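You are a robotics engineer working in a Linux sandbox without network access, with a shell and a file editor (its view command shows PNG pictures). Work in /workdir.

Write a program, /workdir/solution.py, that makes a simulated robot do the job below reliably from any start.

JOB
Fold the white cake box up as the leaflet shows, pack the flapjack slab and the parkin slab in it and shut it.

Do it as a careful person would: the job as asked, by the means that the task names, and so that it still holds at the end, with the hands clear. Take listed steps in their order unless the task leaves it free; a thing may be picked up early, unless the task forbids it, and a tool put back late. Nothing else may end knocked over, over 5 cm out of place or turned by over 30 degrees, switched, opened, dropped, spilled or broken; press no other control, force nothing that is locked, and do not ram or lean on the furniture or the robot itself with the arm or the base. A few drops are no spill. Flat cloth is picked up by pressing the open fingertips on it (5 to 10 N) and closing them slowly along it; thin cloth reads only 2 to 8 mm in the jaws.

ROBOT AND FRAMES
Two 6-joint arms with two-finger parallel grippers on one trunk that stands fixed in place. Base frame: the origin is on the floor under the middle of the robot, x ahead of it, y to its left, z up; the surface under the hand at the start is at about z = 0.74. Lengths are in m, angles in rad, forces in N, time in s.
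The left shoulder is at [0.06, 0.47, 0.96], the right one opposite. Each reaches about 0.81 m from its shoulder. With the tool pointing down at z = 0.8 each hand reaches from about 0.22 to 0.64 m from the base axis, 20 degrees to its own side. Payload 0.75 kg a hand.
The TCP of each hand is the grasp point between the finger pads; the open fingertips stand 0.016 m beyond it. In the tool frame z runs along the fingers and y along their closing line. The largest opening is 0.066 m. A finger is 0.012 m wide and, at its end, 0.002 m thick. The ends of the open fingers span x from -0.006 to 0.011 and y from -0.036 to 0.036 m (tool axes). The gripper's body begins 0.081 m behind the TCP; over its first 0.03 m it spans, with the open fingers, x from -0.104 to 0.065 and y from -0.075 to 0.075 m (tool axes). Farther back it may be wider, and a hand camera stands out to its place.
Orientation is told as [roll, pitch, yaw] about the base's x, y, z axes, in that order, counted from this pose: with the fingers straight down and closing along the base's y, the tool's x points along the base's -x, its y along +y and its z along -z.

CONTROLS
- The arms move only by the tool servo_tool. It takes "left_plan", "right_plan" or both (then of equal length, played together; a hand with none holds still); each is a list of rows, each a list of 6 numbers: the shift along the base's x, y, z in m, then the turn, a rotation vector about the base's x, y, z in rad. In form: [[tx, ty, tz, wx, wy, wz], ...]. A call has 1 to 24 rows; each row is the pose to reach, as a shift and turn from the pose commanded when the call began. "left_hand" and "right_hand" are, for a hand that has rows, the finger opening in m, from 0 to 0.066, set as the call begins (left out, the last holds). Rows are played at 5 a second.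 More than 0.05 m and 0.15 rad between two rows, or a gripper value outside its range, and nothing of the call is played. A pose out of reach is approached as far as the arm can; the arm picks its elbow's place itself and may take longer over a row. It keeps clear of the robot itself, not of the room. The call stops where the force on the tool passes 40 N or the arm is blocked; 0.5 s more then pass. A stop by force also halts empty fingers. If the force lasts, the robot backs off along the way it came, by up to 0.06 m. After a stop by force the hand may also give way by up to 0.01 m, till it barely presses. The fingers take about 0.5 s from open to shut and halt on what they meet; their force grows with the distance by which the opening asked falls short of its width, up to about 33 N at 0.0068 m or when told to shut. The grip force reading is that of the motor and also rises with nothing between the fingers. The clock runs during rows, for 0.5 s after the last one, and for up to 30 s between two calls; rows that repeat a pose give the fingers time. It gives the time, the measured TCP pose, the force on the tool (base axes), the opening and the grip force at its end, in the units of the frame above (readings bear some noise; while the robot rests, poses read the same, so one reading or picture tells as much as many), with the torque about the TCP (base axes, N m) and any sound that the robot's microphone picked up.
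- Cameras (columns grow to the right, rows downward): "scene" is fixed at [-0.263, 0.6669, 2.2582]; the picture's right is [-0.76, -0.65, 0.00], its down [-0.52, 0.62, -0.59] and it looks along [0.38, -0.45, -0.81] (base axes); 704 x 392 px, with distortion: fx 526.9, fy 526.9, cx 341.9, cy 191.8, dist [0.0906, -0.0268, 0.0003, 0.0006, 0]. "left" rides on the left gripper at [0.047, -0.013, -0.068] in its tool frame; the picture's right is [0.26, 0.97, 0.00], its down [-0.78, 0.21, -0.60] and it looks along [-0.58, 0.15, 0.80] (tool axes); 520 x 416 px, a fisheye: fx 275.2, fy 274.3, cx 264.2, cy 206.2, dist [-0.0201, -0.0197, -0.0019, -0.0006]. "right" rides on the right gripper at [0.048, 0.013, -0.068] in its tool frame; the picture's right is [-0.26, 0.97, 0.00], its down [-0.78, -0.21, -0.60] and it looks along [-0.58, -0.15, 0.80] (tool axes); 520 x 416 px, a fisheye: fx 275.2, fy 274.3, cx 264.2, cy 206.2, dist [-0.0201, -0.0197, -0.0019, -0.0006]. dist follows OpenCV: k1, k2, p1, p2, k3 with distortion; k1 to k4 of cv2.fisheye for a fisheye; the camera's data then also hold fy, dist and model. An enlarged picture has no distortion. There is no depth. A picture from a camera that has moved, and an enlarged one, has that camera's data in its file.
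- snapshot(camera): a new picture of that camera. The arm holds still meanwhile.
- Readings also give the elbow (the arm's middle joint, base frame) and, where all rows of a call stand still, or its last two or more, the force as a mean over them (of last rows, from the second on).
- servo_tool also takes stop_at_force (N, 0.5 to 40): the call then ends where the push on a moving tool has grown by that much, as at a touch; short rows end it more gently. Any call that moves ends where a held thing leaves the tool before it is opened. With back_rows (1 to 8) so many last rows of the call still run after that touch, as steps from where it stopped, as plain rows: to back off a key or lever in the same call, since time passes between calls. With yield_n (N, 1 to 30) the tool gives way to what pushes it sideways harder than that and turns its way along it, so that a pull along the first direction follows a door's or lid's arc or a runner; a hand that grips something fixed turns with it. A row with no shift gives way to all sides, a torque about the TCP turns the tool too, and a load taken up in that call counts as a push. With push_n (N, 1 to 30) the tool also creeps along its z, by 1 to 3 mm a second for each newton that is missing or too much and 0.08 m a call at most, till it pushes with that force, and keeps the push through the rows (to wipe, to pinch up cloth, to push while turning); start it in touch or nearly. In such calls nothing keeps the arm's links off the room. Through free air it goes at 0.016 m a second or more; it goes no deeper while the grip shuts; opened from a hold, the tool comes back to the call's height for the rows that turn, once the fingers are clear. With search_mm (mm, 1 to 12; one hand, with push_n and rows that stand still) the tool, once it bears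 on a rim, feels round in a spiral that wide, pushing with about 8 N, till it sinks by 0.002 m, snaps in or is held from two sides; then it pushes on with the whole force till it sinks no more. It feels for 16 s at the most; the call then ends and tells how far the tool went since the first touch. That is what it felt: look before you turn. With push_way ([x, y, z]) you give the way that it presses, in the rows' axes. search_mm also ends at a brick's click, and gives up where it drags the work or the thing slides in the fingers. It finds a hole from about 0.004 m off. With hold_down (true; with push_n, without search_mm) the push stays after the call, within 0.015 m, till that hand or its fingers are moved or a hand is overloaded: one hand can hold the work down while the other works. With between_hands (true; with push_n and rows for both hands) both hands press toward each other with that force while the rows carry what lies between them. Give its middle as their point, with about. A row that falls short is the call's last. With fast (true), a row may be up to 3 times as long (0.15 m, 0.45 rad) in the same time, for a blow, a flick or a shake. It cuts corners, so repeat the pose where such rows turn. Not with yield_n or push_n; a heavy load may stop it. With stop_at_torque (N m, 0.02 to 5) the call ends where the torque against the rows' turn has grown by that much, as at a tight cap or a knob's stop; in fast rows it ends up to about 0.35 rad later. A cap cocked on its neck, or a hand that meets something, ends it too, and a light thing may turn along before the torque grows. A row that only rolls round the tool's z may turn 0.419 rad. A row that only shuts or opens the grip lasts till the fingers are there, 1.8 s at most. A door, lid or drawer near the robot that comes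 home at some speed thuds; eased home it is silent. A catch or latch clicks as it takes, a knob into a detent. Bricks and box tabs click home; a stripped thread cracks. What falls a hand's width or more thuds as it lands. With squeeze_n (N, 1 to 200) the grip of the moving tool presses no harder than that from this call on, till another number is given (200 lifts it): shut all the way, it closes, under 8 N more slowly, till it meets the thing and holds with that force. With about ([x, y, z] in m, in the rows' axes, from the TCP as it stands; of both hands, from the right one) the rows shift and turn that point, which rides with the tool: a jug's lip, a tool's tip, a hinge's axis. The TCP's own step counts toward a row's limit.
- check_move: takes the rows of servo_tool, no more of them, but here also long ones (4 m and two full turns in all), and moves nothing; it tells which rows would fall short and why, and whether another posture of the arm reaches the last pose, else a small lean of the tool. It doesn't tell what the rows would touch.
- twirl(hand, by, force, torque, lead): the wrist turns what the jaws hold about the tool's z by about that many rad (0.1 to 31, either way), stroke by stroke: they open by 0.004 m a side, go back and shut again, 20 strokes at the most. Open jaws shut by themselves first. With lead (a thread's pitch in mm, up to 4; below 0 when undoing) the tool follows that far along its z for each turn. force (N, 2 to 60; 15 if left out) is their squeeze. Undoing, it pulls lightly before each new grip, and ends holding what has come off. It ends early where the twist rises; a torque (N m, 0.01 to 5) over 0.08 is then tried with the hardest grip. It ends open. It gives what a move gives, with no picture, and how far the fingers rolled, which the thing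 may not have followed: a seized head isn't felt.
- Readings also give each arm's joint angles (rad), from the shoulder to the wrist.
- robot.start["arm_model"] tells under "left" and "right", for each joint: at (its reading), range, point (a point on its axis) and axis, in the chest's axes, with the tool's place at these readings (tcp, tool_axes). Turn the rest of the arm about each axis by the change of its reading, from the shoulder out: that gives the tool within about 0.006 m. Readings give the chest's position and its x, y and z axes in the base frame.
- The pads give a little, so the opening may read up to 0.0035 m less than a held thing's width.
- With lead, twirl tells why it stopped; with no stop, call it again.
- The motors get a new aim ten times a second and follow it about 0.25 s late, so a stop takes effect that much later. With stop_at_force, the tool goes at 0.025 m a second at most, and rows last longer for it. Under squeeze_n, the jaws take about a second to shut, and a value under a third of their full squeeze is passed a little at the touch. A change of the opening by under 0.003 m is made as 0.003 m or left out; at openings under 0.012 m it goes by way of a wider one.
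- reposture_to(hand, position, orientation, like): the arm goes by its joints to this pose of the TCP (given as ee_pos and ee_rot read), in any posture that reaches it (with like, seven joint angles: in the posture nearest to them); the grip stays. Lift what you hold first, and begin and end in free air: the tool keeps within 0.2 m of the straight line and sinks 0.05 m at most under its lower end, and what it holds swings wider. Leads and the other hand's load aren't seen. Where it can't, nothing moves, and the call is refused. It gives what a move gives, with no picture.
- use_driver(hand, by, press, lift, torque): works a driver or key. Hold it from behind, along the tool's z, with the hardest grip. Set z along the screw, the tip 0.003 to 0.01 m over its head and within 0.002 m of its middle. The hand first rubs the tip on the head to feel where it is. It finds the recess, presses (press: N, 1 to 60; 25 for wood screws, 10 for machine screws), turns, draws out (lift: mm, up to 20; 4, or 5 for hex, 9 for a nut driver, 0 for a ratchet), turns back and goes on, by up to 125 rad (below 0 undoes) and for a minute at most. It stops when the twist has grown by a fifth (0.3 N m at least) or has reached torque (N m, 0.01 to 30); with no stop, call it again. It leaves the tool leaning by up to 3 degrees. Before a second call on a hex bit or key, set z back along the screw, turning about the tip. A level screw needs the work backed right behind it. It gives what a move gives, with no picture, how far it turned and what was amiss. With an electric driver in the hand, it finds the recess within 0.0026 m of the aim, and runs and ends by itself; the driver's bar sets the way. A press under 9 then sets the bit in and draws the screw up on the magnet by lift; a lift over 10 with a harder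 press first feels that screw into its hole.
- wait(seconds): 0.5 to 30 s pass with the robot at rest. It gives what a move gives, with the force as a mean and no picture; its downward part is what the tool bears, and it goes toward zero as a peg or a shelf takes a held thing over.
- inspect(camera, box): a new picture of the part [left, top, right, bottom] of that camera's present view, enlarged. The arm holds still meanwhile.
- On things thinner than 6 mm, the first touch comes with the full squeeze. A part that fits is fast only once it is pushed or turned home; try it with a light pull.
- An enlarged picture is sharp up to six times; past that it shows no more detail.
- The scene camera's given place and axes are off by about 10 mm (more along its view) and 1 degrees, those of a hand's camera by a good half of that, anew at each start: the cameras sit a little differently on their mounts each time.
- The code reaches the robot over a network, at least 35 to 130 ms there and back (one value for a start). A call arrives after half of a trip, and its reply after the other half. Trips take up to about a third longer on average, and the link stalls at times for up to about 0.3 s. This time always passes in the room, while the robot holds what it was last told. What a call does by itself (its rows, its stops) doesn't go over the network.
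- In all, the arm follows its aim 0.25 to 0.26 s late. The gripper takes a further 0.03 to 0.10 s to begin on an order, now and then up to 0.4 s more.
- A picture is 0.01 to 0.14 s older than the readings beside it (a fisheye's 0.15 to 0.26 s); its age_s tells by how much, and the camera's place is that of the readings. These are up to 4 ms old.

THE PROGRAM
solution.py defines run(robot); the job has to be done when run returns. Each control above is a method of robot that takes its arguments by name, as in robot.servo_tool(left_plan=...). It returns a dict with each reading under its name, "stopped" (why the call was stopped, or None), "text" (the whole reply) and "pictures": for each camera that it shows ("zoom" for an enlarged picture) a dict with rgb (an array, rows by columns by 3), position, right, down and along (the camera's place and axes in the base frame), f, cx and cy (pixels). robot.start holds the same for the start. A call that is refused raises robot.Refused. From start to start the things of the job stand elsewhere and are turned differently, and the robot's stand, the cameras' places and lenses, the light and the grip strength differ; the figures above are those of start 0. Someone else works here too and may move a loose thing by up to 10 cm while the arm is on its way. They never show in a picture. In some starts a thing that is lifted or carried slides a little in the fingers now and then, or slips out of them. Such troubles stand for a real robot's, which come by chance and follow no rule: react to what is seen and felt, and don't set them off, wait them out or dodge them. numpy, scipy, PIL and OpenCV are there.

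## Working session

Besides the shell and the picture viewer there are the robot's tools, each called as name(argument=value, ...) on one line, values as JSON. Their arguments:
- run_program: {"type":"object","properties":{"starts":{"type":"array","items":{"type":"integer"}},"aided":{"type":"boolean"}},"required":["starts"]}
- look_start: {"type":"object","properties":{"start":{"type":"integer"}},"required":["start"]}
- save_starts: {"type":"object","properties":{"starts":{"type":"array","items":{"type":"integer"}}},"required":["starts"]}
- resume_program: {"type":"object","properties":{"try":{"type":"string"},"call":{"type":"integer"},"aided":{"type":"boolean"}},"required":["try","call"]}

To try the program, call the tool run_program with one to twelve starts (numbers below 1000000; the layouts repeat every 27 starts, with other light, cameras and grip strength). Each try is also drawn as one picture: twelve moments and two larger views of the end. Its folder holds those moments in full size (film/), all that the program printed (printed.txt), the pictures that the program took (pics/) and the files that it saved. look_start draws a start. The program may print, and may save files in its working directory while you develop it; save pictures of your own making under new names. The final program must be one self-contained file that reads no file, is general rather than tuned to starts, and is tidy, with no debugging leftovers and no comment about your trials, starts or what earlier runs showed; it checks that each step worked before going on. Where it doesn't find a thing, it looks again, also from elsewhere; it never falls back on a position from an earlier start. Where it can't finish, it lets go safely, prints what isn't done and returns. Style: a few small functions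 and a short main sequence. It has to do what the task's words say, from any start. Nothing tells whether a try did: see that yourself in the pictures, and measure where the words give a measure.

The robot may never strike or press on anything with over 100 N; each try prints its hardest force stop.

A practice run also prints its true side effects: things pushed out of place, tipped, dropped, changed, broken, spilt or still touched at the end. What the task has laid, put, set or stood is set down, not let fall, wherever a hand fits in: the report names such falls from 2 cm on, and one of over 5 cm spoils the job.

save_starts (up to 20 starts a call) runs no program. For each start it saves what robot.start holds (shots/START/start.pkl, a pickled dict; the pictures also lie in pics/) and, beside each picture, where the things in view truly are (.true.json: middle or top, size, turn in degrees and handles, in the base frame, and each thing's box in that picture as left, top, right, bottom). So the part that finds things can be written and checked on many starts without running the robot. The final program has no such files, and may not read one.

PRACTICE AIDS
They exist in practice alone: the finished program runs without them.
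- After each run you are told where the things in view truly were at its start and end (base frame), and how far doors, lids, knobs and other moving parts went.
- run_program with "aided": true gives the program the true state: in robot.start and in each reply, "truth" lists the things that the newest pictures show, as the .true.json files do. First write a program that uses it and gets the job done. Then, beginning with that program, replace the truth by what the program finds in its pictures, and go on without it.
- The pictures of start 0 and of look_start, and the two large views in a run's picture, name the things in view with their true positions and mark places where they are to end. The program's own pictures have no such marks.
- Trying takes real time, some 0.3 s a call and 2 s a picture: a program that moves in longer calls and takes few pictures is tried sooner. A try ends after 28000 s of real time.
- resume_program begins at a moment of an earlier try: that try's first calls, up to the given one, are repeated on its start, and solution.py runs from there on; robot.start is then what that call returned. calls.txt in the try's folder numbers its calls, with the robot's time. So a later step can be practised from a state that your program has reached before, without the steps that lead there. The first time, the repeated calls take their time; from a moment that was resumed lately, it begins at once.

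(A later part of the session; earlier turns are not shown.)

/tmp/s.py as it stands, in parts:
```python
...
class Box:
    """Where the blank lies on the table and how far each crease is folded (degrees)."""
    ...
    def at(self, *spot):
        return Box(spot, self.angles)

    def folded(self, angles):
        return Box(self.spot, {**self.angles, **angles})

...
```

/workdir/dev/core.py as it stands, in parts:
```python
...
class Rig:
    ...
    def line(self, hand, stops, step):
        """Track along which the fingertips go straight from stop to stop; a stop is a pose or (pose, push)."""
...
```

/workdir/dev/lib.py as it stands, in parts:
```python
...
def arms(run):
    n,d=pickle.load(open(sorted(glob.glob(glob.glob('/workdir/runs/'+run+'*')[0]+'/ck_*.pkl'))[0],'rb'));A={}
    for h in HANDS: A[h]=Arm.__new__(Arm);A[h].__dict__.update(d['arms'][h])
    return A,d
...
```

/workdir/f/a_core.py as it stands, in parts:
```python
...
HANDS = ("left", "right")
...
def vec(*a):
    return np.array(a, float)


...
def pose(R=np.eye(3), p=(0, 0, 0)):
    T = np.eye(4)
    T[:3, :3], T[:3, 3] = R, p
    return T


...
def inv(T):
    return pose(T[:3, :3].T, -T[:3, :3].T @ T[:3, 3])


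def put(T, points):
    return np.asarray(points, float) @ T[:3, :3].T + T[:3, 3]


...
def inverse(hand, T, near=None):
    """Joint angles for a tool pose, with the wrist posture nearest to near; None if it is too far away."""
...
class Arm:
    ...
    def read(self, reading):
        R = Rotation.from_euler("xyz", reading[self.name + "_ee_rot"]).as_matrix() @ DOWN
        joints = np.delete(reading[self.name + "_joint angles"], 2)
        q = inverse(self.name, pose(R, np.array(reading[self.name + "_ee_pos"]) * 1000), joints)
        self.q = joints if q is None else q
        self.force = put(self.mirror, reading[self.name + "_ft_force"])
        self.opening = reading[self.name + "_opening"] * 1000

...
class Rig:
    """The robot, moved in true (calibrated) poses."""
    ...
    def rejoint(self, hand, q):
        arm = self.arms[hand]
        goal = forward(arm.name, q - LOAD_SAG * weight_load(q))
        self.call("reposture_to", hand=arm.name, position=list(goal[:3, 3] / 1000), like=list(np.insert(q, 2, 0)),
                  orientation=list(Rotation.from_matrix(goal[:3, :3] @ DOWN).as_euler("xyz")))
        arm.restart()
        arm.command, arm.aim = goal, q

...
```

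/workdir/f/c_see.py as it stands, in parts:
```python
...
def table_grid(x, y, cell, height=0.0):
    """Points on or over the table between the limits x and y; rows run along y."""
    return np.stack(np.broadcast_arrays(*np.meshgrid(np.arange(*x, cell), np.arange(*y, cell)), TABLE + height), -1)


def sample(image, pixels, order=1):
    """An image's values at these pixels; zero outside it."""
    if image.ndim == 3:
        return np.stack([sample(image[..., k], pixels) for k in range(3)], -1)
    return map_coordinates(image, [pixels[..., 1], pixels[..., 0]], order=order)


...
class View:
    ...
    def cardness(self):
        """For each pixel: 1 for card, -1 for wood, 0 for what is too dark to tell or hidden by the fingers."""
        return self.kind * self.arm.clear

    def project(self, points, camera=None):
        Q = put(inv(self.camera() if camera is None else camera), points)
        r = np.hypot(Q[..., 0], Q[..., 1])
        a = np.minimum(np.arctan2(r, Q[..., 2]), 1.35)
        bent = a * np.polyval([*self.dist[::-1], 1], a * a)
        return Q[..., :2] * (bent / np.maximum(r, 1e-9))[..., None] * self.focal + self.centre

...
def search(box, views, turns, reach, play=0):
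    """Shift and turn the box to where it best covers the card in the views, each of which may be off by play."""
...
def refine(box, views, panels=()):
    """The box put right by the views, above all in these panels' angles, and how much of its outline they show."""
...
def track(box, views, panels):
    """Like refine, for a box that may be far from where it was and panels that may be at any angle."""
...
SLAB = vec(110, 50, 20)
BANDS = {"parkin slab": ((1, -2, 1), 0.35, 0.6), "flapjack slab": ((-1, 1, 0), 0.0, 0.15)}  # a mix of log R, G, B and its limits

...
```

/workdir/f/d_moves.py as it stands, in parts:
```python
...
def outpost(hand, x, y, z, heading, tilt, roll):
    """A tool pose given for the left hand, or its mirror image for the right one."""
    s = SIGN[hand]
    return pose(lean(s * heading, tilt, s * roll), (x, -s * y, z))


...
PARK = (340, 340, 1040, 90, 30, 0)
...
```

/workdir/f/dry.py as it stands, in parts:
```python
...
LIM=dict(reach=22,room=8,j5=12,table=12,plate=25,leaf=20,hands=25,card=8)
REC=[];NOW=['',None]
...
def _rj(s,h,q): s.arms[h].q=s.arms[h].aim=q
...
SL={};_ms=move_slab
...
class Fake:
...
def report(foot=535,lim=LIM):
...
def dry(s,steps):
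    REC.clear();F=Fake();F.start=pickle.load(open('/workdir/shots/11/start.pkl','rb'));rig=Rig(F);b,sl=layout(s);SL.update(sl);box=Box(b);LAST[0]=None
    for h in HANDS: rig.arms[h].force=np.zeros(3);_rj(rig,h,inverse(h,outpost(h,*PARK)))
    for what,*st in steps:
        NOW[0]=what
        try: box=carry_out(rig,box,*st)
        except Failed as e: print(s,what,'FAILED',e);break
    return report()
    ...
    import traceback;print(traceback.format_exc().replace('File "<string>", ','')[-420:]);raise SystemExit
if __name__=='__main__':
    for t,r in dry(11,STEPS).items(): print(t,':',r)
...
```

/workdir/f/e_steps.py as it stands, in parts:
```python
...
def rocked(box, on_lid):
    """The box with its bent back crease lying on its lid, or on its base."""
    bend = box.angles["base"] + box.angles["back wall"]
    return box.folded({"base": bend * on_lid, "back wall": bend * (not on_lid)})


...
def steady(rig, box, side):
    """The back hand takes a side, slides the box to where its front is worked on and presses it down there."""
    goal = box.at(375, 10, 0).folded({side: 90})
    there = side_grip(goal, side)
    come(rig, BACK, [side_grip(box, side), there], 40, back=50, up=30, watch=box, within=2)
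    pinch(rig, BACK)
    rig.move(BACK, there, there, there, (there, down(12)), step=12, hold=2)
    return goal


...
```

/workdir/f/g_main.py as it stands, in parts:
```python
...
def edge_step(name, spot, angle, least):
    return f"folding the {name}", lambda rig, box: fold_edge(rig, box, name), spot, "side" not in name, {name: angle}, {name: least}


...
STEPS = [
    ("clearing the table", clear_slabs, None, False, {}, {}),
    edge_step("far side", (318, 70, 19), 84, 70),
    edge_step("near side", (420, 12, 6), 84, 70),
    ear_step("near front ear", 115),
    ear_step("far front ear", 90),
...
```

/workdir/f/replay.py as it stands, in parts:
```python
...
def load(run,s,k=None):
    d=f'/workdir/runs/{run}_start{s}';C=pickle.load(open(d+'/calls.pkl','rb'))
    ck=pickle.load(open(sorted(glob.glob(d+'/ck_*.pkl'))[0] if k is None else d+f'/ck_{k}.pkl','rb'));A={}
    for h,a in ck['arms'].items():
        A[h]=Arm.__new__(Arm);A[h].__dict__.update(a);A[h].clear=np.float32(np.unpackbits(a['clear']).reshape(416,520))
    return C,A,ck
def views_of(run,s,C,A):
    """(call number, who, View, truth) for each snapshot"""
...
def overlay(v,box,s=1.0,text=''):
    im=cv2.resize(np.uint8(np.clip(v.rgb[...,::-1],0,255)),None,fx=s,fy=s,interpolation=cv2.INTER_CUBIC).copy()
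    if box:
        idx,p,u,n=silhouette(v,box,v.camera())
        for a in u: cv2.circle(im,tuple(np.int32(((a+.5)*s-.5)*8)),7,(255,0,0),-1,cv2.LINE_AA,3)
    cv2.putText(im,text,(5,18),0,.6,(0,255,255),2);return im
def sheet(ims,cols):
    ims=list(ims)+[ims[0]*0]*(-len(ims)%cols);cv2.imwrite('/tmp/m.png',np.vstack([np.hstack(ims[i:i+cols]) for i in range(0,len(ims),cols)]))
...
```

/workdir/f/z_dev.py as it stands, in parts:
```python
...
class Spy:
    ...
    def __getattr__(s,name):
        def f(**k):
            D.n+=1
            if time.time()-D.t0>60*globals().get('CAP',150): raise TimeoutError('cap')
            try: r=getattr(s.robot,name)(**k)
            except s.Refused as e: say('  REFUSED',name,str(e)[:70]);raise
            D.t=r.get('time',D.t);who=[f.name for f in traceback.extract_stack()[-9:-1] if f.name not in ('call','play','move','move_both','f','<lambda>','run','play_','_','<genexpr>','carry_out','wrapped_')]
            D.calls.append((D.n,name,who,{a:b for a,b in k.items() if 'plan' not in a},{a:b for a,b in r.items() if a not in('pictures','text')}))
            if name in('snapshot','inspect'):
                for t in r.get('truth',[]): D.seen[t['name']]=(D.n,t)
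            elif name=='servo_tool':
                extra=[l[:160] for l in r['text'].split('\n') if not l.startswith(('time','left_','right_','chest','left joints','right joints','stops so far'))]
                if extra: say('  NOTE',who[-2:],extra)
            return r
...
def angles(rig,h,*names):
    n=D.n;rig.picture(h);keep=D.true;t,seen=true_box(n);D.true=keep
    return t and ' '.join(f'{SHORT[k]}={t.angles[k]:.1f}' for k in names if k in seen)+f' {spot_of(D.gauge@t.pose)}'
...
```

View /tmp/m.png

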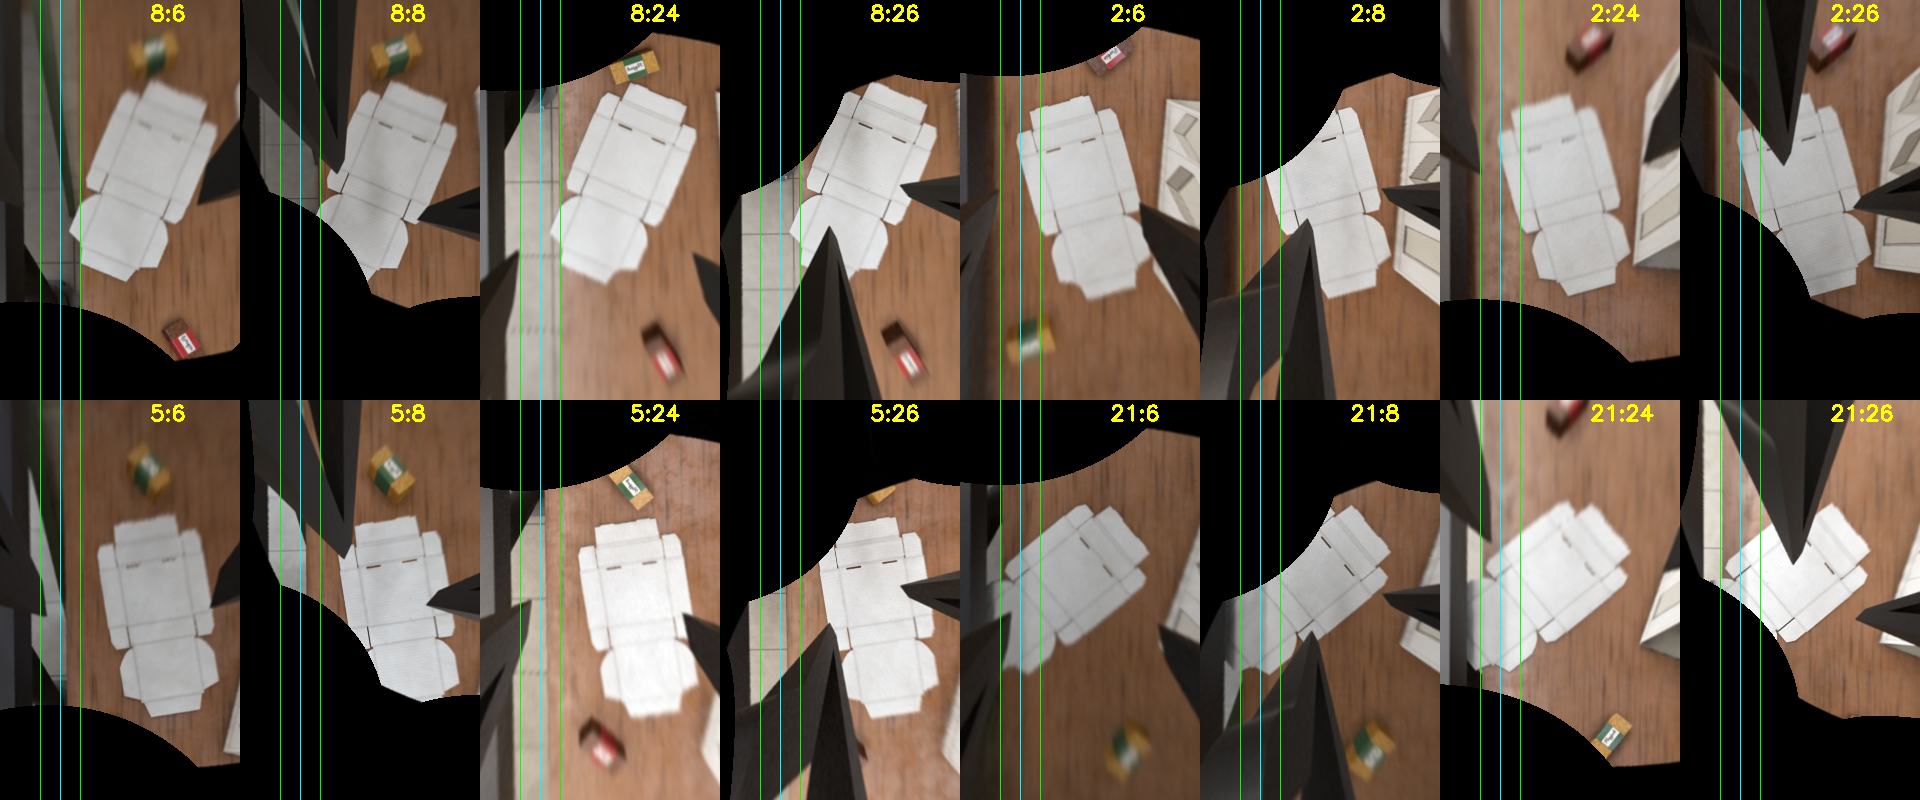

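```bash
cd /workdir/f; nproc; cat > scan.py <<'E'
import itertools,multiprocessing as mp,io,contextlib
exec(open('/workdir/f/dry.py').read().split("if __name__")[0])
def margins(foot):
    big={k:1e9 for k in LIM};r=report(foot,big);out={}
    for t in r.values():
        for kv in t.split():
            k,v=kv.split('=');v=float(v.split('@')[0]);out[k]=min(out.get(k,1e9),v)
    return out
F=Fake();F.start=pickle.load(open('/workdir/shots/11/start.pkl','rb'))
def state(k):
    b=Box((0,0,0))
    for what,a,spot,on_lid,folds,least in STEPS[:k]: b=b.folded(folds)
    return b
def trial(a):
    k,spot,foot=a;REC.clear();rig=Rig(F);SL.update({'parkin slab':vec(450,455,0),'flapjack slab':vec(450,-455,0)})
    for h in HANDS: rig.arms[h].force=np.zeros(3);_rj(rig,h,inverse(h,outpost(h,*PARK)))
    what,act,_,on_lid,folds,least=STEPS[k];b=state(k).at(*spot)
    if k>7: b=rocked(b,on_lid)
    NOW[0]=what
    try: act(rig,b)
    except Failed as e: return spot,None
    return spot,margins(foot)
def worst(m,skip=()): return min((v/LIM.get(k,LIM.get(k[1:])),k,v) for k,v in m.items() if k[1:] not in skip)
def scan(k,xs,ys,yaws,foot=535,top=3):
    with mp.Pool() as p: R=p.map(trial,[(k,s,foot) for s in itertools.product(xs,ys,yaws)])
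    print('==',STEPS[k][0])
    for x in xs:
        r=sorted([(worst(m),s,m) for s,m in R if m and s[0]==x],key=lambda r:-r[0][0])[:top]
        for w,s,m in r: print(s,'%.2f'%w[0],{k:v for k,v in m.items() if v<1.3*LIM.get(k,LIM.get(k[1:]))})
E
cat > /tmp/a.py <<'E'
exec(open('/workdir/f/scan.py').read())
scan(1,(330,345,360,375),(40,70,100,130,160),(0,6,12,19,26))
E
time python3 /tmp/a.py
```

```text
2
== folding the far side
(330, 70, 19) 2.75 {}
(330, 40, 26) 2.62 {}
(330, 70, 26) 2.50 {}
(345, 40, 26) 2.38 {}
(345, 70, 26) 2.25 {}
(345, 70, 19) 2.10 {}
(360, 40, 26) 1.90 {}
(360, 70, 26) 1.90 {}
(360, 70, 19) 1.50 {}
(375, 40, 26) 1.25 {'Lleaf': 25.0}
(375, 70, 26) 1.25 {'Lleaf': 25.0}
(375, 100, 26) 1.25 {'Rroom': 10.0, 'Lleaf': 25.0}
real	0m16.458s
user	0m31.666s
sys	0m0.074s
```

```bash
cd /workdir/f; grep -n "def leaflet" -A6 ../dev/chk.py; grep -n "def plate" -A4 ../dev/chk.py; cat > /tmp/a.py <<'E'
exec(open('/workdir/f/scan.py').read())
for s in range(27):
    for f in glob.glob(f'/workdir/shots/{s}/**/*scene.true.json',recursive=True):
        j=json.load(open(f))
        for t in (j if isinstance(j,list) else j['things']):
            if 'leaflet' in t['name'] or 'table' in t['name']: print(s,t['name'],t.get('centre'),t.get('size'),t.get('yaw'),t.get('tilt'))
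for k,spots in ((1,[(318,70,19),(350,70,19),(350,70,12),(350,100,12),(355,70,15)]),(7,[(350,-90,0),(365,-90,0),(380,-90,0)]),(8,[(351,-90,2),(365,-90,2),(380,-90,2),(375,-90,8)]),(9,[(433,-180,3)]),(10,[(371,-150,0)]),(12,[(335,-20,0),(360,-20,0),(380,-20,0),(400,-20,0)]),(13,[(335,-20,0),(360,-20,0),(380,-20,0),(400,-20,0)])):
    for sp in spots:
        try: print(k,*trial((k,sp,535)))
        except Exception as e: print(k,sp,repr(e))
E
time python3 /tmp/a.py | tr -d "'" | sed 's/\.0,/,/g' | cut -c1-260
```

```text
31:def leaflet(P,foot): return (foot+0.6*(P[:,2]-TABLE)-P[:,0]).min()*.86
32-def plate(P): return np.hypot(np.maximum(P[:,0]-172,0),np.maximum(np.maximum(P[:,2]-833,768-P[:,2]),0)).min()
33-LIM=dict(reach=30,room=10,j5=15,table=15,plate=35,leaf=25,card=10,fcard=3,hands=35,bleaf=20,bplate=20)
34-def check(tag,seq,foot=540,verbose=False,quiet=False):
35-    """seq: list of (box, {hand:(T,w,skip)})"""
36-    W={};last={}
37-    def low(k,v,i,note=''):
32:def plate(P): return np.hypot(np.maximum(P[:,0]-172,0),np.maximum(np.maximum(P[:,2]-833,768-P[:,2]),0)).min()
33-LIM=dict(reach=30,room=10,j5=15,table=15,plate=35,leaf=25,card=10,fcard=3,hands=35,bleaf=20,bplate=20)
34-def check(tag,seq,foot=540,verbose=False,quiet=False):
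35-    """seq: list of (box, {hand:(T,w,skip)})"""
36-    W={};last={}
1 (318, 70, 19) {Rreach: 109, Rroom: 24, Rj5: 39, Rtable: 42, Rplate: 86, Rleaf: 146, hands: 71, Lreach: 78, Lroom: 23, Lj5: 36, Ltable: 52, Lplate: 116, Lleaf: 66.0}
1 (350, 70, 19) {Rreach: 88, Rroom: 21, Rj5: 43, Rtable: 42, Rplate: 118, Rleaf: 118, hands: 71, Lreach: 53, Lroom: 19, Lj5: 40, Ltable: 52, Lplate: 148, Lleaf: 38.0}
1 (350, 70, 12) {Rreach: 104, Rroom: 23, Rj5: 36, Rtable: 42, Rplate: 105, Rleaf: 128, hands: 71, Lreach: 36, Lroom: 15, Lj5: 46, Ltable: 52, Lplate: 164, Lleaf: 28.0}
1 (350, 100, 12) {Rreach: 80, Rroom: 19, Rj5: 38, Rtable: 42, Rplate: 105, Rleaf: 128, hands: 71, Lreach: 53, Lroom: 19, Lj5: 45, Ltable: 52, Lplate: 164, Lleaf: 28.0}
1 (355, 70, 15) {Rreach: 94, Rroom: 22, Rj5: 39, Rtable: 42, Rplate: 116, Rleaf: 120, hands: 71, Lreach: 39, Lroom: 16, Lj5: 44, Ltable: 52, Lplate: 164, Lleaf: 28.0}
7 (350, -90, 0) {Lreach: 148, Lroom: 28, Lj5: 29, Ltable: 34, Lplate: 105, Lleaf: 126, hands: 58, Rreach: 140, Rroom: 40, Rj5: 35, Rtable: 42, Rplate: 117, Rleaf: 105.0}
7 (365, -90, 0) {Lreach: 137, Lroom: 27, Lj5: 31, Ltable: 34, Lplate: 120, Lleaf: 113, hands: 58, Rreach: 130, Rroom: 39, Rj5: 37, Rtable: 42, Rplate: 132, Rleaf: 92.0}
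7 (380, -90, 0) {Lreach: 127, Lroom: 26, Lj5: 33, Ltable: 34, Lplate: 135, Lleaf: 100, hands: 54, Rreach: 119, Rroom: 37, Rj5: 39, Rtable: 42, Rplate: 147, Rleaf: 79.0}
8 (351, -90, 2) {Rreach: 86, Rroom: 20, Rj5: 28, Rtable: 42, Rplate: 69, Rleaf: 162, hands: 58, Lreach: 55, Lroom: 19, Lj5: 39, Ltable: 41, Lplate: 134, Lleaf: 38.0}
8 (365, -90, 2) {Rreach: 79, Rroom: 19, Rj5: 29, Rtable: 42, Rplate: 83, Rleaf: 150, hands: 58, Lreach: 44, Lroom: 17, Lj5: 40, Ltable: 41, Lplate: 148, Lleaf: 26.0}
8 (380, -90, 2) {Rreach: 71, Rroom: 18, Rj5: 31, Rtable: 42, Rplate: 98, Rleaf: 137, hands: 59, Lreach: 32, Lroom: 14, Lj5: 42, Ltable: 41, Lplate: 163, Lleaf: 13.0}
8 (375, -90, 8) {Rreach: 79, Rroom: 19, Rj5: 33, Rtable: 42, Rplate: 79, Rleaf: 151, hands: 59, Lreach: 64, Lroom: 21, Lj5: 35, Ltable: 41, Lplate: 127, Lleaf: 42.0}
9 (433, -180, 3) {Rreach: 61, Rroom: 16, Rj5: 42, Rtable: 42, Rplate: 209, Rleaf: 41, hands: 28, Lreach: 96, Lroom: 26, Lj5: 16, Ltable: 63, Lplate: 39, Lleaf: 122.0}
10 (371, -150, 0) {Rreach: 118, Rroom: 25, Rj5: 29, Rtable: 42, Rplate: 122, Rleaf: 117, hands: 31, Lreach: 94, Lroom: 24, Lj5: 36, Ltable: 62, Lplate: 140, Lleaf: 44.0}
12 (335, -20, 0) {Lreach: 36, Lroom: 21, Lj5: 31, Ltable: 88, Lplate: 57, hands: 197, Lleaf: 129, Rreach: 54, Rroom: 20, Rj5: 31, Rtable: 88, Rplate: 119, Rleaf: 98.0}
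12 (360, -20, 0) {Lreach: 25, Lroom: 18, Lj5: 31, Ltable: 88, Lplate: 82, hands: 197, Lleaf: 129, Rreach: 39, Rroom: 17, Rj5: 31, Rtable: 88, Rplate: 144, Rleaf: 95.0}
12 (380, -20, 0) {Lreach: 21, Lroom: 17, Lj5: 49, Ltable: 98, Lplate: 102, hands: 252, Lleaf: 97, Rreach: 32, Rroom: 16, Rj5: 49, Rtable: 98, Rplate: 164, Rleaf: 66.0}
12 (400, -20, 0) {Lreach: 10, Lroom: 15, Lj5: 49, Ltable: 98, Lplate: 122, hands: 252, Lleaf: 97, Rreach: 20, Rroom: 12, Rj5: 49, Rtable: 98, Rplate: 184, Rleaf: 61.0}
13 (335, -20, 0) {Rreach: 188, Rroom: 41, Rj5: 27, Rtable: 63, Rplate: 103, Rleaf: 128, hands: 47, Lreach: 137, Lroom: 32, Lj5: 26, Ltable: 74, Lplate: 53, Lleaf: 171.0}
13 (360, -20, 0) {Rreach: 170, Rroom: 38, Rj5: 30, Rtable: 63, Rplate: 128, Rleaf: 107, hands: 47, Lreach: 122, Lroom: 29, Lj5: 29, Ltable: 74, Lplate: 75, Lleaf: 150.0}
13 (380, -20, 0) {Rreach: 155, Rroom: 37, Rj5: 32, Rtable: 63, Rplate: 148, Rleaf: 89, hands: 47, Lreach: 109, Lroom: 28, Lj5: 31, Ltable: 74, Lplate: 94, Lleaf: 133.0}
13 (400, -20, 0) {Rreach: 140, Rroom: 35, Rj5: 34, Rtable: 63, Rplate: 168, Rleaf: 72, hands: 47, Lreach: 96, Lroom: 26, Lj5: 33, Ltable: 74, Lplate: 113, Lleaf: 115.0}
real	0m7.073s
user	0m7.248s
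sys	0m0.035s
```

```bash
cd /workdir/f; cat > /tmp/a.py <<'E'
exec(open('/workdir/f/scan.py').read())
import re
src=open('/workdir/f/e_steps.py').read()
exec(re.search(r'def steady.*?return goal\n',src,re.S).group(0).replace('box.at(375, 10, 0)','box.at(*GOAL)'))
def show(k,sp): 
    s,m=trial((k,sp,535));print(k,s,GOAL if k in(3,4,5) else '',m and {k:int(v) for k,v in m.items() if v<2.2*LIM.get(k,LIM.get(k[1:]))})
for sp in [(420,12,6),(435,12,6),(450,12,6),(450,0,10)]: show(2,sp)
for x in (375,390,405,420):
    GOAL=(x,10,0)
    for k in (3,4,5): show(k,GOAL)
for sp in [(433,-180,3),(445,-180,3),(460,-180,3)]: show(9,sp)
for sp in [(370,-20,0),(370,0,0),(370,-10,0),(385,0,0),(385,-10,0)]: show(12,sp)
j=json.load(open(glob.glob('/workdir/shots/25/**/*scene.true.json',recursive=True)[0]));print([t['name'] for t in (j if isinstance(j,list) else j['things'])])
E
time python3 /tmp/a.py | tr -d "'" | cut -c1-260
```

```text
2 (420, 12, 6)  {hands: 19, Lj5: 23, Lplate: 33}
2 (435, 12, 6)  {Rleaf: 43, hands: 19, Lj5: 23, Lplate: 47}
2 (450, 12, 6)  {Rroom: 17, Rleaf: 30, hands: 19, Lj5: 24}
2 (450, 0, 10)  {Rroom: 16, Rleaf: 24, hands: 19, Lreach: 39, Lroom: 15}
3 (375, 10, 0) (375, 10, 0) {Lj5: 14, Lplate: 36, hands: 50, Rplate: 47}
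4 (375, 10, 0) (375, 10, 0) {Lroom: 17, Lleaf: 37, hands: 48, Rleaf: 37}
5 (375, 10, 0) (375, 10, 0) {Lj5: 14, Lplate: 36, hands: 39, Rtable: 16}
3 (390, 10, 0) (390, 10, 0) {Lj5: 15, Lplate: 51, hands: 50}
4 (390, 10, 0) (390, 10, 0) {Lreach: 47, Lroom: 15, Lleaf: 24, hands: 48, Rleaf: 24}
5 (390, 10, 0) (390, 10, 0) {Lj5: 15, Lplate: 51, hands: 39, Rtable: 16}
3 (405, 10, 0) (405, 10, 0) {Lj5: 17, hands: 47}
4 (405, 10, 0) (405, 10, 0) {Lreach: 35, Lroom: 12, Lleaf: 11, hands: 48, Rreach: 43, Rleaf: 11}
5 (405, 10, 0) (405, 10, 0) {Lj5: 17, hands: 39, Rreach: 43, Rtable: 16}
3 (420, 10, 0) (420, 10, 0) {Lj5: 18, hands: 47}
4 (420, 10, 0) (420, 10, 0) {Lreach: 23, Lroom: 9, Lleaf: -2, hands: 48, Rreach: 30, Rroom: 15, Rleaf: -2}
5 (420, 10, 0) (420, 10, 0) {Lj5: 18, hands: 39, Rreach: 33, Rroom: 16, Rtable: 16, Rleaf: 32}
9 (433, -180, 3)  {Rroom: 16, Rleaf: 41, hands: 28, Lj5: 16, Lplate: 39}
9 (445, -180, 3)  {Rroom: 14, Rleaf: 30, hands: 28, Lj5: 16, Lplate: 51}
9 (460, -180, 3)  {Rreach: 40, Rroom: 12, Rleaf: 17, hands: 28, Lj5: 16}
12 (370, -20, 0)  {Lreach: 20, Lroom: 17, Rreach: 39, Rroom: 17}
12 (370, 0, 0)  {Lreach: 36, Rreach: 23, Rroom: 13}
12 (370, -10, 0)  {Lreach: 28, Rreach: 31, Rroom: 15}
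12 (385, 0, 0)  {Lreach: 28, Rreach: 14, Rroom: 11}
12 (385, -10, 0)  {Lreach: 20, Rreach: 22, Rroom: 13}
[white cake box, flapjack slab, white cake box inside, parkin slab, white cake box back wall, white cake box lid, white cake box right back ear, white cake box right lid wing, white cake box left back ear, white cake box left lid wing, white cake box front wal
real	0m7.493s
user	0m7.618s
sys	0m0.063s
```

save_starts(starts=[35,47,52,45])

```text
shots/35: start.pkl, pics/000_scene.true.json, pics/000_right.true.json, pics/000_left.true.json
shots/47: start.pkl, pics/000_scene.true.json, pics/000_right.true.json, pics/000_left.true.json
shots/52: start.pkl, pics/000_scene.true.json, pics/000_right.true.json, pics/000_left.true.json
shots/45: start.pkl, pics/000_scene.true.json, pics/000_right.true.json, pics/000_left.true.json
```

```bash
cd /workdir/f; cat > /tmp/a.py <<'E'
exec(open('/workdir/f/replay.py').read())
ims=[]
for s in (8,35,20,47,25,52,18,45):
    st=pickle.load(open(f'/workdir/shots/{s}/start.pkl','rb'));d=st['pictures']['scene']
    T=pose(np.array([d['right'],d['down'],d['along']]).T,np.array(d['position'])*1000)
    G=table_grid((100,700),(-500,500),2.5);Q=put(inv(T),G).reshape(-1,3)
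    K=np.array([[d['f'],0,d['cx']],[0,d['fy'],d['cy']],[0,0,1.]])
    u=cv2.projectPoints(Q,np.zeros(3),np.zeros(3),K,np.array(d['dist'],float))[0].reshape(G.shape[:2]+(2,))
    im=np.uint8(sample(np.float32(d['rgb']),u))[...,::-1].copy()
    for x in (200,250,300): cv2.line(im,(int((x-100)/2.5),0),(int((x-100)/2.5),400),(0,255,0) if x!=250 else (255,255,0),1)
    cv2.putText(im,str(s),(190,20),0,.7,(0,255,255),2);ims.append(im)
    j=json.load(open(glob.glob(f'/workdir/shots/{s}/**/*scene.true.json',recursive=True)[0]));print(s,[(t['name'],t.get('centre'),t.get('yaw')) for t in (j if isinstance(j,list) else j['things']) if t['name'] in('white cake box','parkin slab')])
sheet(ims,8)
E
python3 /tmp/a.py
```

```text
8 [('white cake box', [0.478, -0.098, 0.741], 23.0), ('parkin slab', [0.546, 0.363, 0.75], 58.0)]
35 [('white cake box', [0.478, -0.098, 0.741], 23.0), ('parkin slab', [0.546, 0.363, 0.75], 58.0)]
20 [('white cake box', [0.47, -0.097, 0.741], 19.0), ('parkin slab', [0.467, 0.346, 0.75], -61.0)]
47 [('white cake box', [0.47, -0.097, 0.741], 19.0), ('parkin slab', [0.467, 0.346, 0.75], -61.0)]
25 [('white cake box', [0.317, 0.057, 0.741], -160.0), ('parkin slab', [0.431, 0.324, 0.75], 2.0)]
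52 [('white cake box', [0.317, 0.057, 0.741], -160.0), ('parkin slab', [0.431, 0.324, 0.75], 2.0)]
18 [('white cake box', [0.441, -0.113, 0.741], 65.0), ('parkin slab', [0.355, 0.343, 0.75], -2.0)]
45 [('white cake box', [0.441, -0.113, 0.741], 65.0), ('parkin slab', [0.355, 0.343, 0.75], -2.0)]
```

View /tmp/m.png

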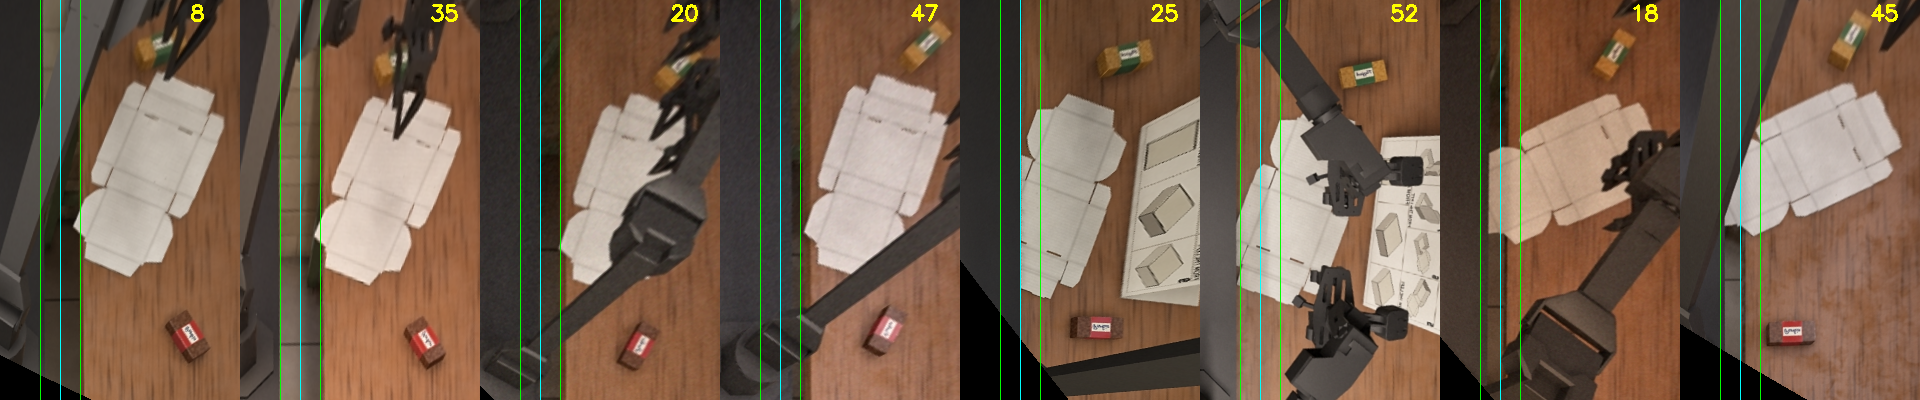

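```bash
cd /workdir/f; cat > /tmp/a.py <<'E'
exec(open('/workdir/f/replay.py').read())
def table_edge(views):
    grid, votes = table_grid((140, 360), (-400, 400), 2), 0
    for view in views:
        pixels = view.project(grid)
        shades, wood = np.log(sample(view.rgb, pixels) + 10), sample(view.cardness(), pixels) < -0.5
        step = np.abs(shades[:, 6:] - shades[:, :-6]).max(2) > 0.25
        votes = votes + (step & wood[:, 6:] & (sample(view.arm.clear, pixels)[:, :-6] > 0.5)).mean(0)
    return grid[0,3:-3,0],votes/len(views)
for run,s in [('055',8),('055',2),('055',5),('055',21),('055',11),('054',0),('054',14),('054',18),('054',25)]:
    C,A,ck=load(run,s,0);C=[c for c in C if c[0]<=ck['n']]
    d=f'/workdir/runs/{run}_start{s}/pics'
    C2,_,_=load(run,s,0)
    V=[v for n,who,v,t in views_of(run,s,C2,A) if n<=ck['n']][-16:]
    x,v=table_edge(V);k=v.argmax();print(s,len(V),x[k],'%.2f'%v[k],'second %.2f'%v[abs(x-x[k])>14].max(),(v[::4]*100).round().astype(int))
E
time python3 /tmp/a.py
```

```text
8 16 296.0 0.30 second 0.00 [ 0  0  0  0  0  0  0  0  0  0  0  0  0  0  0  0  0  0 11 28  2  0  0  0  0  0]
2 16 188.0 0.36 second 0.08 [ 0  4  2  3 23 35 28  1  2  3  1  1  1  1  0  1  0  1  2  2  1  0  2  3  3  1]
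5 16 266.0 0.39 second 0.02 [ 0  0  0  0  0  0  0  0  0  0  0  0  0  2 16 39  8  0  0  0  0  0  0  0  1  2]
21 16 206.0 0.25 second 0.05 [ 0  0  0  0  0  0  2 21 17  0  0  0  0  0  0  2  2  1  1  1  1  1  1  3  4  1]
11 16 164.0 0.23 second 0.21 [ 0 11 22 12  9 17 20  5  1  0  0  0  0  0  1  0  0  0  0  0  0  0  0  0  0  0]
0 16 188.0 0.24 second 0.03 [ 0  0  0  2  9 24 17  0  0  0  0  0  0  0  0  3  0  0  0  1  1  1  0  0  0  0]
14 16 178.0 0.20 second 0.03 [ 3  1  3 16 20 14  2  0  0  1  0  0  1  1  1  2  1  0  1  1  1  2  2  1  0  0]
18 16 242.0 0.32 second 0.04 [ 0  0  0  0  0  0  0  0  0  0  0  3 32 15  1  1  1  1  1  1  1  2  3  2  2  4]
25 16 188.0 0.28 second 0.01 [ 0  0  0  0  6 28 24  6  0  0  0  0  0  0  0  1  1  1  0  0  0  0  0  0  1  1]
real	0m10.533s
user	0m9.557s
sys	0m0.913s
```

```bash
cd /workdir/runs; for s in 2 5 11 21; do echo "--- $s"; grep -E "fold_front_wall|seat_tabs" 055_start$s/detail.txt | head -24 | cut -d' ' -f1,3- | cut -c1-190; done
```

```text
--- 2
263 1085 l[-84.  14.  19.] F[-1.  0.  0.] w2 [371.  14.  -1.] FS=84 FFE=81 FBE=-7 NS=84 NFE=80
265 1085 l[-82.  14.  19.] F[-3.  5. 15.] w2 [377.   9.  -0.] NS=91
268 1089 l[-82.  17.  31.] F[ 2. -4. -1.] w2 [376.   6.  -1.] back=-5 lid=5 base=8
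275 1091 r[  -1. -153.   68.] F[ 1. -1. -5.] w0 [378.   8.  -0.] front=20 top=9 inner=8
277 1092 l[-82.  15.  19.] F[-2.  8. 18.] w2 r[  -2. -132.   70.] F[-1. -3. -4.] w0 [377.   9.   1.] front=46 back=0 lid=0 NFE=88 base=0
279 1094 r[  -2. -132.   67.] F[ 0. -4. -3.] w44 [378.   9.   1.] FS=82 FFE=84 front=60
281 1095 r[ -2. -67.  39.] F[-4. -5.  5.] w44 [378.   9.   1.] FS=90 FFE=93 front=90 top=97 inner=12 NFE=90
283 1097 r[ -2. -67.  34.] F[-4. -4.  7.] w35 [378.   8.   1.] inner=30
285 1098 r[ -2. -63.  22.] F[1. 1. 9.] w29 [378.   8.   0.] FFE=91 inner=46
287 1099 r[ -1. -68.  20.] F[-1. -1. 14.] w20 [378.   8.   0.] inner=62
289 1101 r[ -1. -69.  21.] F[ 1. -0.  7.] w17 [378.   8.   0.] top=87 inner=77
291 1101 r[ -1. -71.  21.] F[ 2. -1.  7.] w13 [378.   8.   0.] top=74 inner=96
293 1101 r[ -1. -70.  21.] F[3. 2. 5.] w15 [378.   8.   0.] top=71 inner=101
295 1101 r[ -1. -71.  19.] F[-7. -9. 11.] w12 [378.   8.   0.]
297 1102 r[ -2. -69.  14.] F[-2. -2.  3.] w30 [378.   8.   0.] FS=88 front=88 inner=85
299 1102 r[ -6. -70.  95.] F[-1.  0. -4.] w30 [378.   8.   0.] FS=84 FFE=83 front=51 top=55 inner=56 NFE=88
307 1113 r[ -2. -69.  50.] F[ 3.  5. 22.] w0 [378.   8.   0.] FS=90 FFE=88 inner=68
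309 1114 r[ -3. -72. 100.] F[-0.  0. -3.] w0 [378.   7.   0.] FS=84 FFE=83 inner=56
313 1105 l[-84.  18.  11.] F[-1.  1. -2.] w40 [378.   7.   0.] NS=83 NFE=81
315 1105 l[-83.  45. 117.] F[-0.  1. -3.] w40 [378.   7.   0.]
326 1085 l[-84.  21.  19.] F[ 1.  1. -1.] w2 [379.   7.   0.] NS=85
328 1085 l[-82.  21.  19.] F[-3.  6. 16.] w2 [375.   2.   0.] NS=90 NFE=88
331 1089 l[-83.  24.  31.] F[ 2. -4. -2.] w2 [375.  -1.  -1.] back=-6 lid=6 base=8
340 1091 r[  -2. -142.   69.] F[-1. -2. -4.] w0 [376.   2.  -0.]
--- 5
243 1085 l[-86.  16.  18.] F[ 1. -1. -0.] w2 [382.  11.   0.] FS=84 FFE=80 FBE=-6 NS=85 NFE=81
245 1085 l[-84.  16.  18.] F[-2.  3. 13.] w2 [374.   8.  -0.] NS=90
248 1089 l[-83.  19.  32.] F[ 2. -4. -1.] w2 [373.   5.  -1.] back=-6 lid=6 base=9
256 1091 r[   2. -152.   68.] F[ 1. -2. -6.] w0 [375.   8.  -0.] front=19 top=9 inner=7
258 1092 l[-84.  16.  18.] F[-2.  4. 16.] w2 r[  -1. -133.   71.] F[-1. -3. -3.] w0 [377.  11.   1.] front=45 back=0 lid=0 NFE=88 base=-0
260 1094 r[  -0. -133.   68.] F[-0. -3. -2.] w43 [377.  11.   1.] FS=82 FFE=83 front=59
262 1095 r[ -2. -68.  40.] F[-4. -4.  4.] w44 [378.  11.   1.] FS=90 FFE=90 front=87 top=97 inner=13
264 1097 r[ -1. -67.  35.] F[-5. -4.  8.] w35 [378.  10.   0.] inner=29
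282 1085 l[-86.  19.  20.] F[0. 0. 0.] w2 [385.   8.   1.] FS=84 FFE=82 front=49 top=56 NS=84 NFE=82
284 1085 l[-84.  19.  20.] F[-3.  4. 16.] w2 [377.   6.  -0.] NS=90 NFE=87
287 1089 l[-84.  21.  31.] F[ 3. -2.  0.] w2 [375.   3.  -1.] back=-5 lid=5 base=8
293 1091 r[   9. -147.   70.] F[-2. -1. -4.] w0 [375.   6.  -1.]
295 1092 l[-84.  19.  20.] F[-3.  7. 18.] w2 r[   0. -126.   71.] F[-1. -2. -4.] w0 [379.   8.   1.] back=0 lid=-0 base=-0
297 1094 r[  -0. -126.   67.] F[-1. -0. -3.] w44 [379.   8.   0.]
299 1095 r[ -2. -59.  50.] F[-7. -7. 19.] w44 [379.   7.   0.] FS=90 FFE=88 front=54 top=82 inner=35
301 1097 r[ -2. -61.  48.] F[-12. -12.  25.] w36 [379.   8.   1.] FFE=91 NFE=91
--- 11
242 1085 l[-84.  14.  18.] F[ 0.  0. -0.] w2 [370.  12.  -1.] FS=83 FFE=86 NS=82 NFE=82
244 1085 l[-81.  14.  18.] F[-3.  3. 13.] w2 [375.  11.   0.] NS=90
247 1089 l[-81.  17.  31.] F[ 3. -4. -1.] w2 [373.   8.  -1.] back=-5 lid=5 base=8
255 1091 r[   2. -152.   68.] F[ 1. -2. -4.] w0 [374.  11.   0.] front=21 top=8 inner=7
257 1092 l[-81.  15.  18.] F[-3.  6. 18.] w2 r[   1. -133.   70.] F[ 0. -3. -4.] w0 [375.  14.   1.] front=45 back=0 lid=-0 NFE=87 base=-0
259 1094 r[   1. -132.   67.] F[-0. -3. -4.] w44 [375.  14.   1.] front=60
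261 1095 r[ -0. -68.  40.] F[-4. -4.  7.] w44 [376.  14.   1.] FS=91 FFE=94 front=91 top=98 inner=13 NFE=90
263 1097 r[  1. -67.  34.] F[-3. -3.  7.] w36 [376.  13.   1.] inner=32
265 1098 r[  0. -63.  18.] F[0. 0. 6.] w28 [375.  12.   0.] FFE=91 inner=51
267 1099 r[  1. -66.  17.] F[-1. -0. 11.] w21 [375.  12.   0.] top=95 inner=64
269 1101 r[  1. -70.  18.] F[1. 0. 5.] w14 [376.  12.   0.] top=75 inner=96
271 1101 r[  0. -71.  18.] F[4. 5. 4.] w12 [376.  12.   0.] top=69 inner=107
273 1101 r[  1. -69.  18.] F[5. 7. 2.] w16 [376.  12.   0.] top=67 inner=104
275 1101 r[  0. -72.  15.] F[-6. -9.  8.] w8 [377.  12.   0.] top=77
277 1102 r[  0. -73.  15.] F[-1. -3. -0.] w30 [377.  12.   0.] inner=102
279 1102 r[  0. -71.  94.] F[ 0. -0. -2.] w30 [377.  11.   0.]
285 1113 r[ -2. -72.  51.] F[-1. -0. 23.] w0 [377.  11.   0.] top=90 inner=89
287 1114 r[ -3. -72. 101.] F[ 1.  0. -3.] w0 [377.  11.   0.]
291 1105 l[-84.  19.   9.] F[ 0.  1. -1.] w40 [377.  11.   0.]
293 1105 l[-82.  46. 114.] F[-0. -1. -3.] w40 [377.  11.   0.]
523 1113 r[ -0. -71.  51.] F[-2. -2. 22.] w0 [341. -25.  -1.] top=89 inner=90
525 1114 r[ -2. -72.  99.] F[-0.  0. -3.] w0 [341. -25.  -1.]
--- 21
252 1085 l[-83.  17.  20.] F[ 0. -1. -0.] w2 [370.  10.  -1.] FS=85 FFE=85 FBE=-7 NS=84 NFE=79
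254 1085 l[-81.  18.  20.] F[-2.  4. 15.] w2 [372.   7.  -0.] NS=90
257 1089 l[-82.  21.  31.] F[ 3. -5. -0.] w2 [372.   4.  -1.] back=-5 lid=5 base=7
264 1091 r[  -2. -152.   67.] F[-1. -1. -5.] w0 [374.   7.  -0.] front=21 top=9 inner=8
266 1092 l[-81.  17.  20.] F[-4.  7. 19.] w2 r[  -3. -135.   70.] F[-1. -4. -3.] w0 [375.  11.   1.] front=45 back=0 lid=-0 NFE=87 base=-0
268 1094 r[  -5. -133.   66.] F[ 0. -2. -3.] w43 [376.  11.   1.] front=60
270 1095 r[ -4. -69.  40.] F[-4. -6.  8.] w43 [376.  11.   1.] FS=91 FFE=94 front=91 top=98 inner=15 NFE=90
272 1097 r[ -3. -67.  33.] F[-3. -4.  7.] w35 [376.  10.   1.] inner=36
274 1098 r[ -3. -64.  19.] F[1. 0. 8.] w29 [375.   9.  -0.] FFE=91 inner=51
276 1099 r[ -3. -68.  19.] F[ 0.  0. 13.] w21 [376.   9.   0.] top=93 inner=68
278 1101 r[ -3. -70.  19.] F[-0. -1.  8.] w14 [376.   9.   0.] top=75 inner=95
280 1101 r[ -3. -72.  19.] F[4. 3. 7.] w12 [376.   9.   0.] FS=88 top=69 inner=107
282 1101 r[ -3. -70.  19.] F[5. 4. 5.] w15 [376.   9.   0.] top=67 inner=104
284 1101 r[ -3. -73.  16.] F[ -7. -10.  11.] w8 [376.   9.   0.] top=76
286 1102 r[ -5. -71.  10.] F[-4. -4.  2.] w30 [376.   9.   0.] inner=102
288 1102 r[ -5. -71.  92.] F[ 1.  1. -3.] w30 [376.   9.   0.]
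295 1113 r[ -5. -71.  53.] F[ 1.  0. 22.] w0 [376.   9.   0.] top=90 inner=89
297 1114 r[ -7. -72. 101.] F[-0. -0. -3.] w0 [376.   9.   0.]
301 1105 l[-86.  23.   8.] F[ 0. -2. -2.] w40 [377.   8.   0.]
303 1105 l[-84.  49. 114.] F[-1.  2. -4.] w40 [377.   8.   0.]
563 1113 r[ -4. -71.  53.] F[-0. -0. 24.] w0 [339. -24.   0.]
565 1114 r[ -4. -70. 100.] F[ 0. -1. -3.] w0 [339. -24.   0.]
```

```bash
cd /workdir/f; cat > /tmp/a.py <<'E'
exec(open('/workdir/f/replay.py').read())
for run,s in [('055',8),('055',2),('055',5),('055',21),('055',11),('054',0),('054',14),('054',18),('054',25),('054',5)]:
    C=pickle.load(open(f'/workdir/runs/{run}_start{s}/calls.pkl','rb'));ck=pickle.load(open(f'/workdir/runs/{run}_start{s}/ck_0.pkl','rb'));name=ck['arms']['right']['name'];on=ck['arms']['left']['name']
    out=[];cur=None
    for n,nm,who,k,r in C:
        if 'fold_edge' in who and name+'_ft_force' in r:
            f=np.linalg.norm(r[name+'_ft_force'])
            if who[-1]=='press': cur=[f,[],0];out.append(cur)
            elif cur and 'lift' in who: cur[1].append(f);cur[2]=max(cur[2],np.linalg.norm(r[on+'_ft_force']))
    print(run,s,' | '.join(f'{a:.0f} max {max(b or [0]):.0f} ({c:.0f}) n{len(b)}' for a,b,c in out))
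C,A,ck=load('055',21,13)
V=[(n,v) for n,who,v,t in views_of('055',21,C,A) if n>=690]
box=Box(*ck['box']).folded({'back wall':89,'lid':91})
t0=time.time();b,f=track(box,[v for n,v in V[:2]],{'back wall':80,'lid':82});print(time.time()-t0,b.spot,b.angles['back wall'],b.angles['lid'],f)
for n,v in V[:6]: print(n,refine(b,[v])[1])
ims=[]
for n,v in V[:6]:
    c=v.project(put(b.pose,(0,0,25)));im=overlay(v,b,3,'');k=np.uint8(127+127*cv2.resize(v.cardness(),None,fx=3,fy=3))[...,None].repeat(3,2)
    x,y=np.int32(np.clip(c*3-225,0,(1560-450,1248-450)));ims.append(np.vstack([im[y:y+450,x:x+450],k[y:y+450,x:x+450]]))
sheet(ims[:4],4)
E
time python3 /tmp/a.py
```

```text
055 8 27 max 29 (11) n5
055 2 25 max 27 (13) n5 | 27 max 28 (12) n5
055 5 24 max 26 (14) n5 | 26 max 28 (12) n5
055 21 29 max 30 (13) n5 | 30 max 31 (14) n5 | 31 max 33 (8) n1 | 29 max 34 (7) n5 | 31 max 33 (15) n5 | 34 max 34 (10) n5
055 11 29 max 28 (12) n5 | 25 max 28 (12) n5 | 25 max 27 (12) n5 | 28 max 31 (14) n5 | 24 max 29 (14) n5
054 0 27 max 34 (15) n12 | 27 max 31 (15) n12
054 14 29 max 34 (15) n12 | 30 max 29 (16) n12
054 18 29 max 35 (17) n12 | 24 max 27 (16) n12
054 25 29 max 33 (14) n12 | 23 max 27 (15) n12
054 5 24 max 30 (15) n12 | 26 max 31 (13) n12 | 26 max 28 (14) n12
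0.8442361354827881 [335.9 -28.   -1. ] 87.01137632176253 93.9815014340209 0.7929988856506086
690 0.6527331189710611
691 0.9681528662420382
693 0.7875
695 0.6779661016949152
698 0.9580152671755725
700 0.896551724137931
real	0m3.898s
user	0m3.867s
sys	0m0.227s
```

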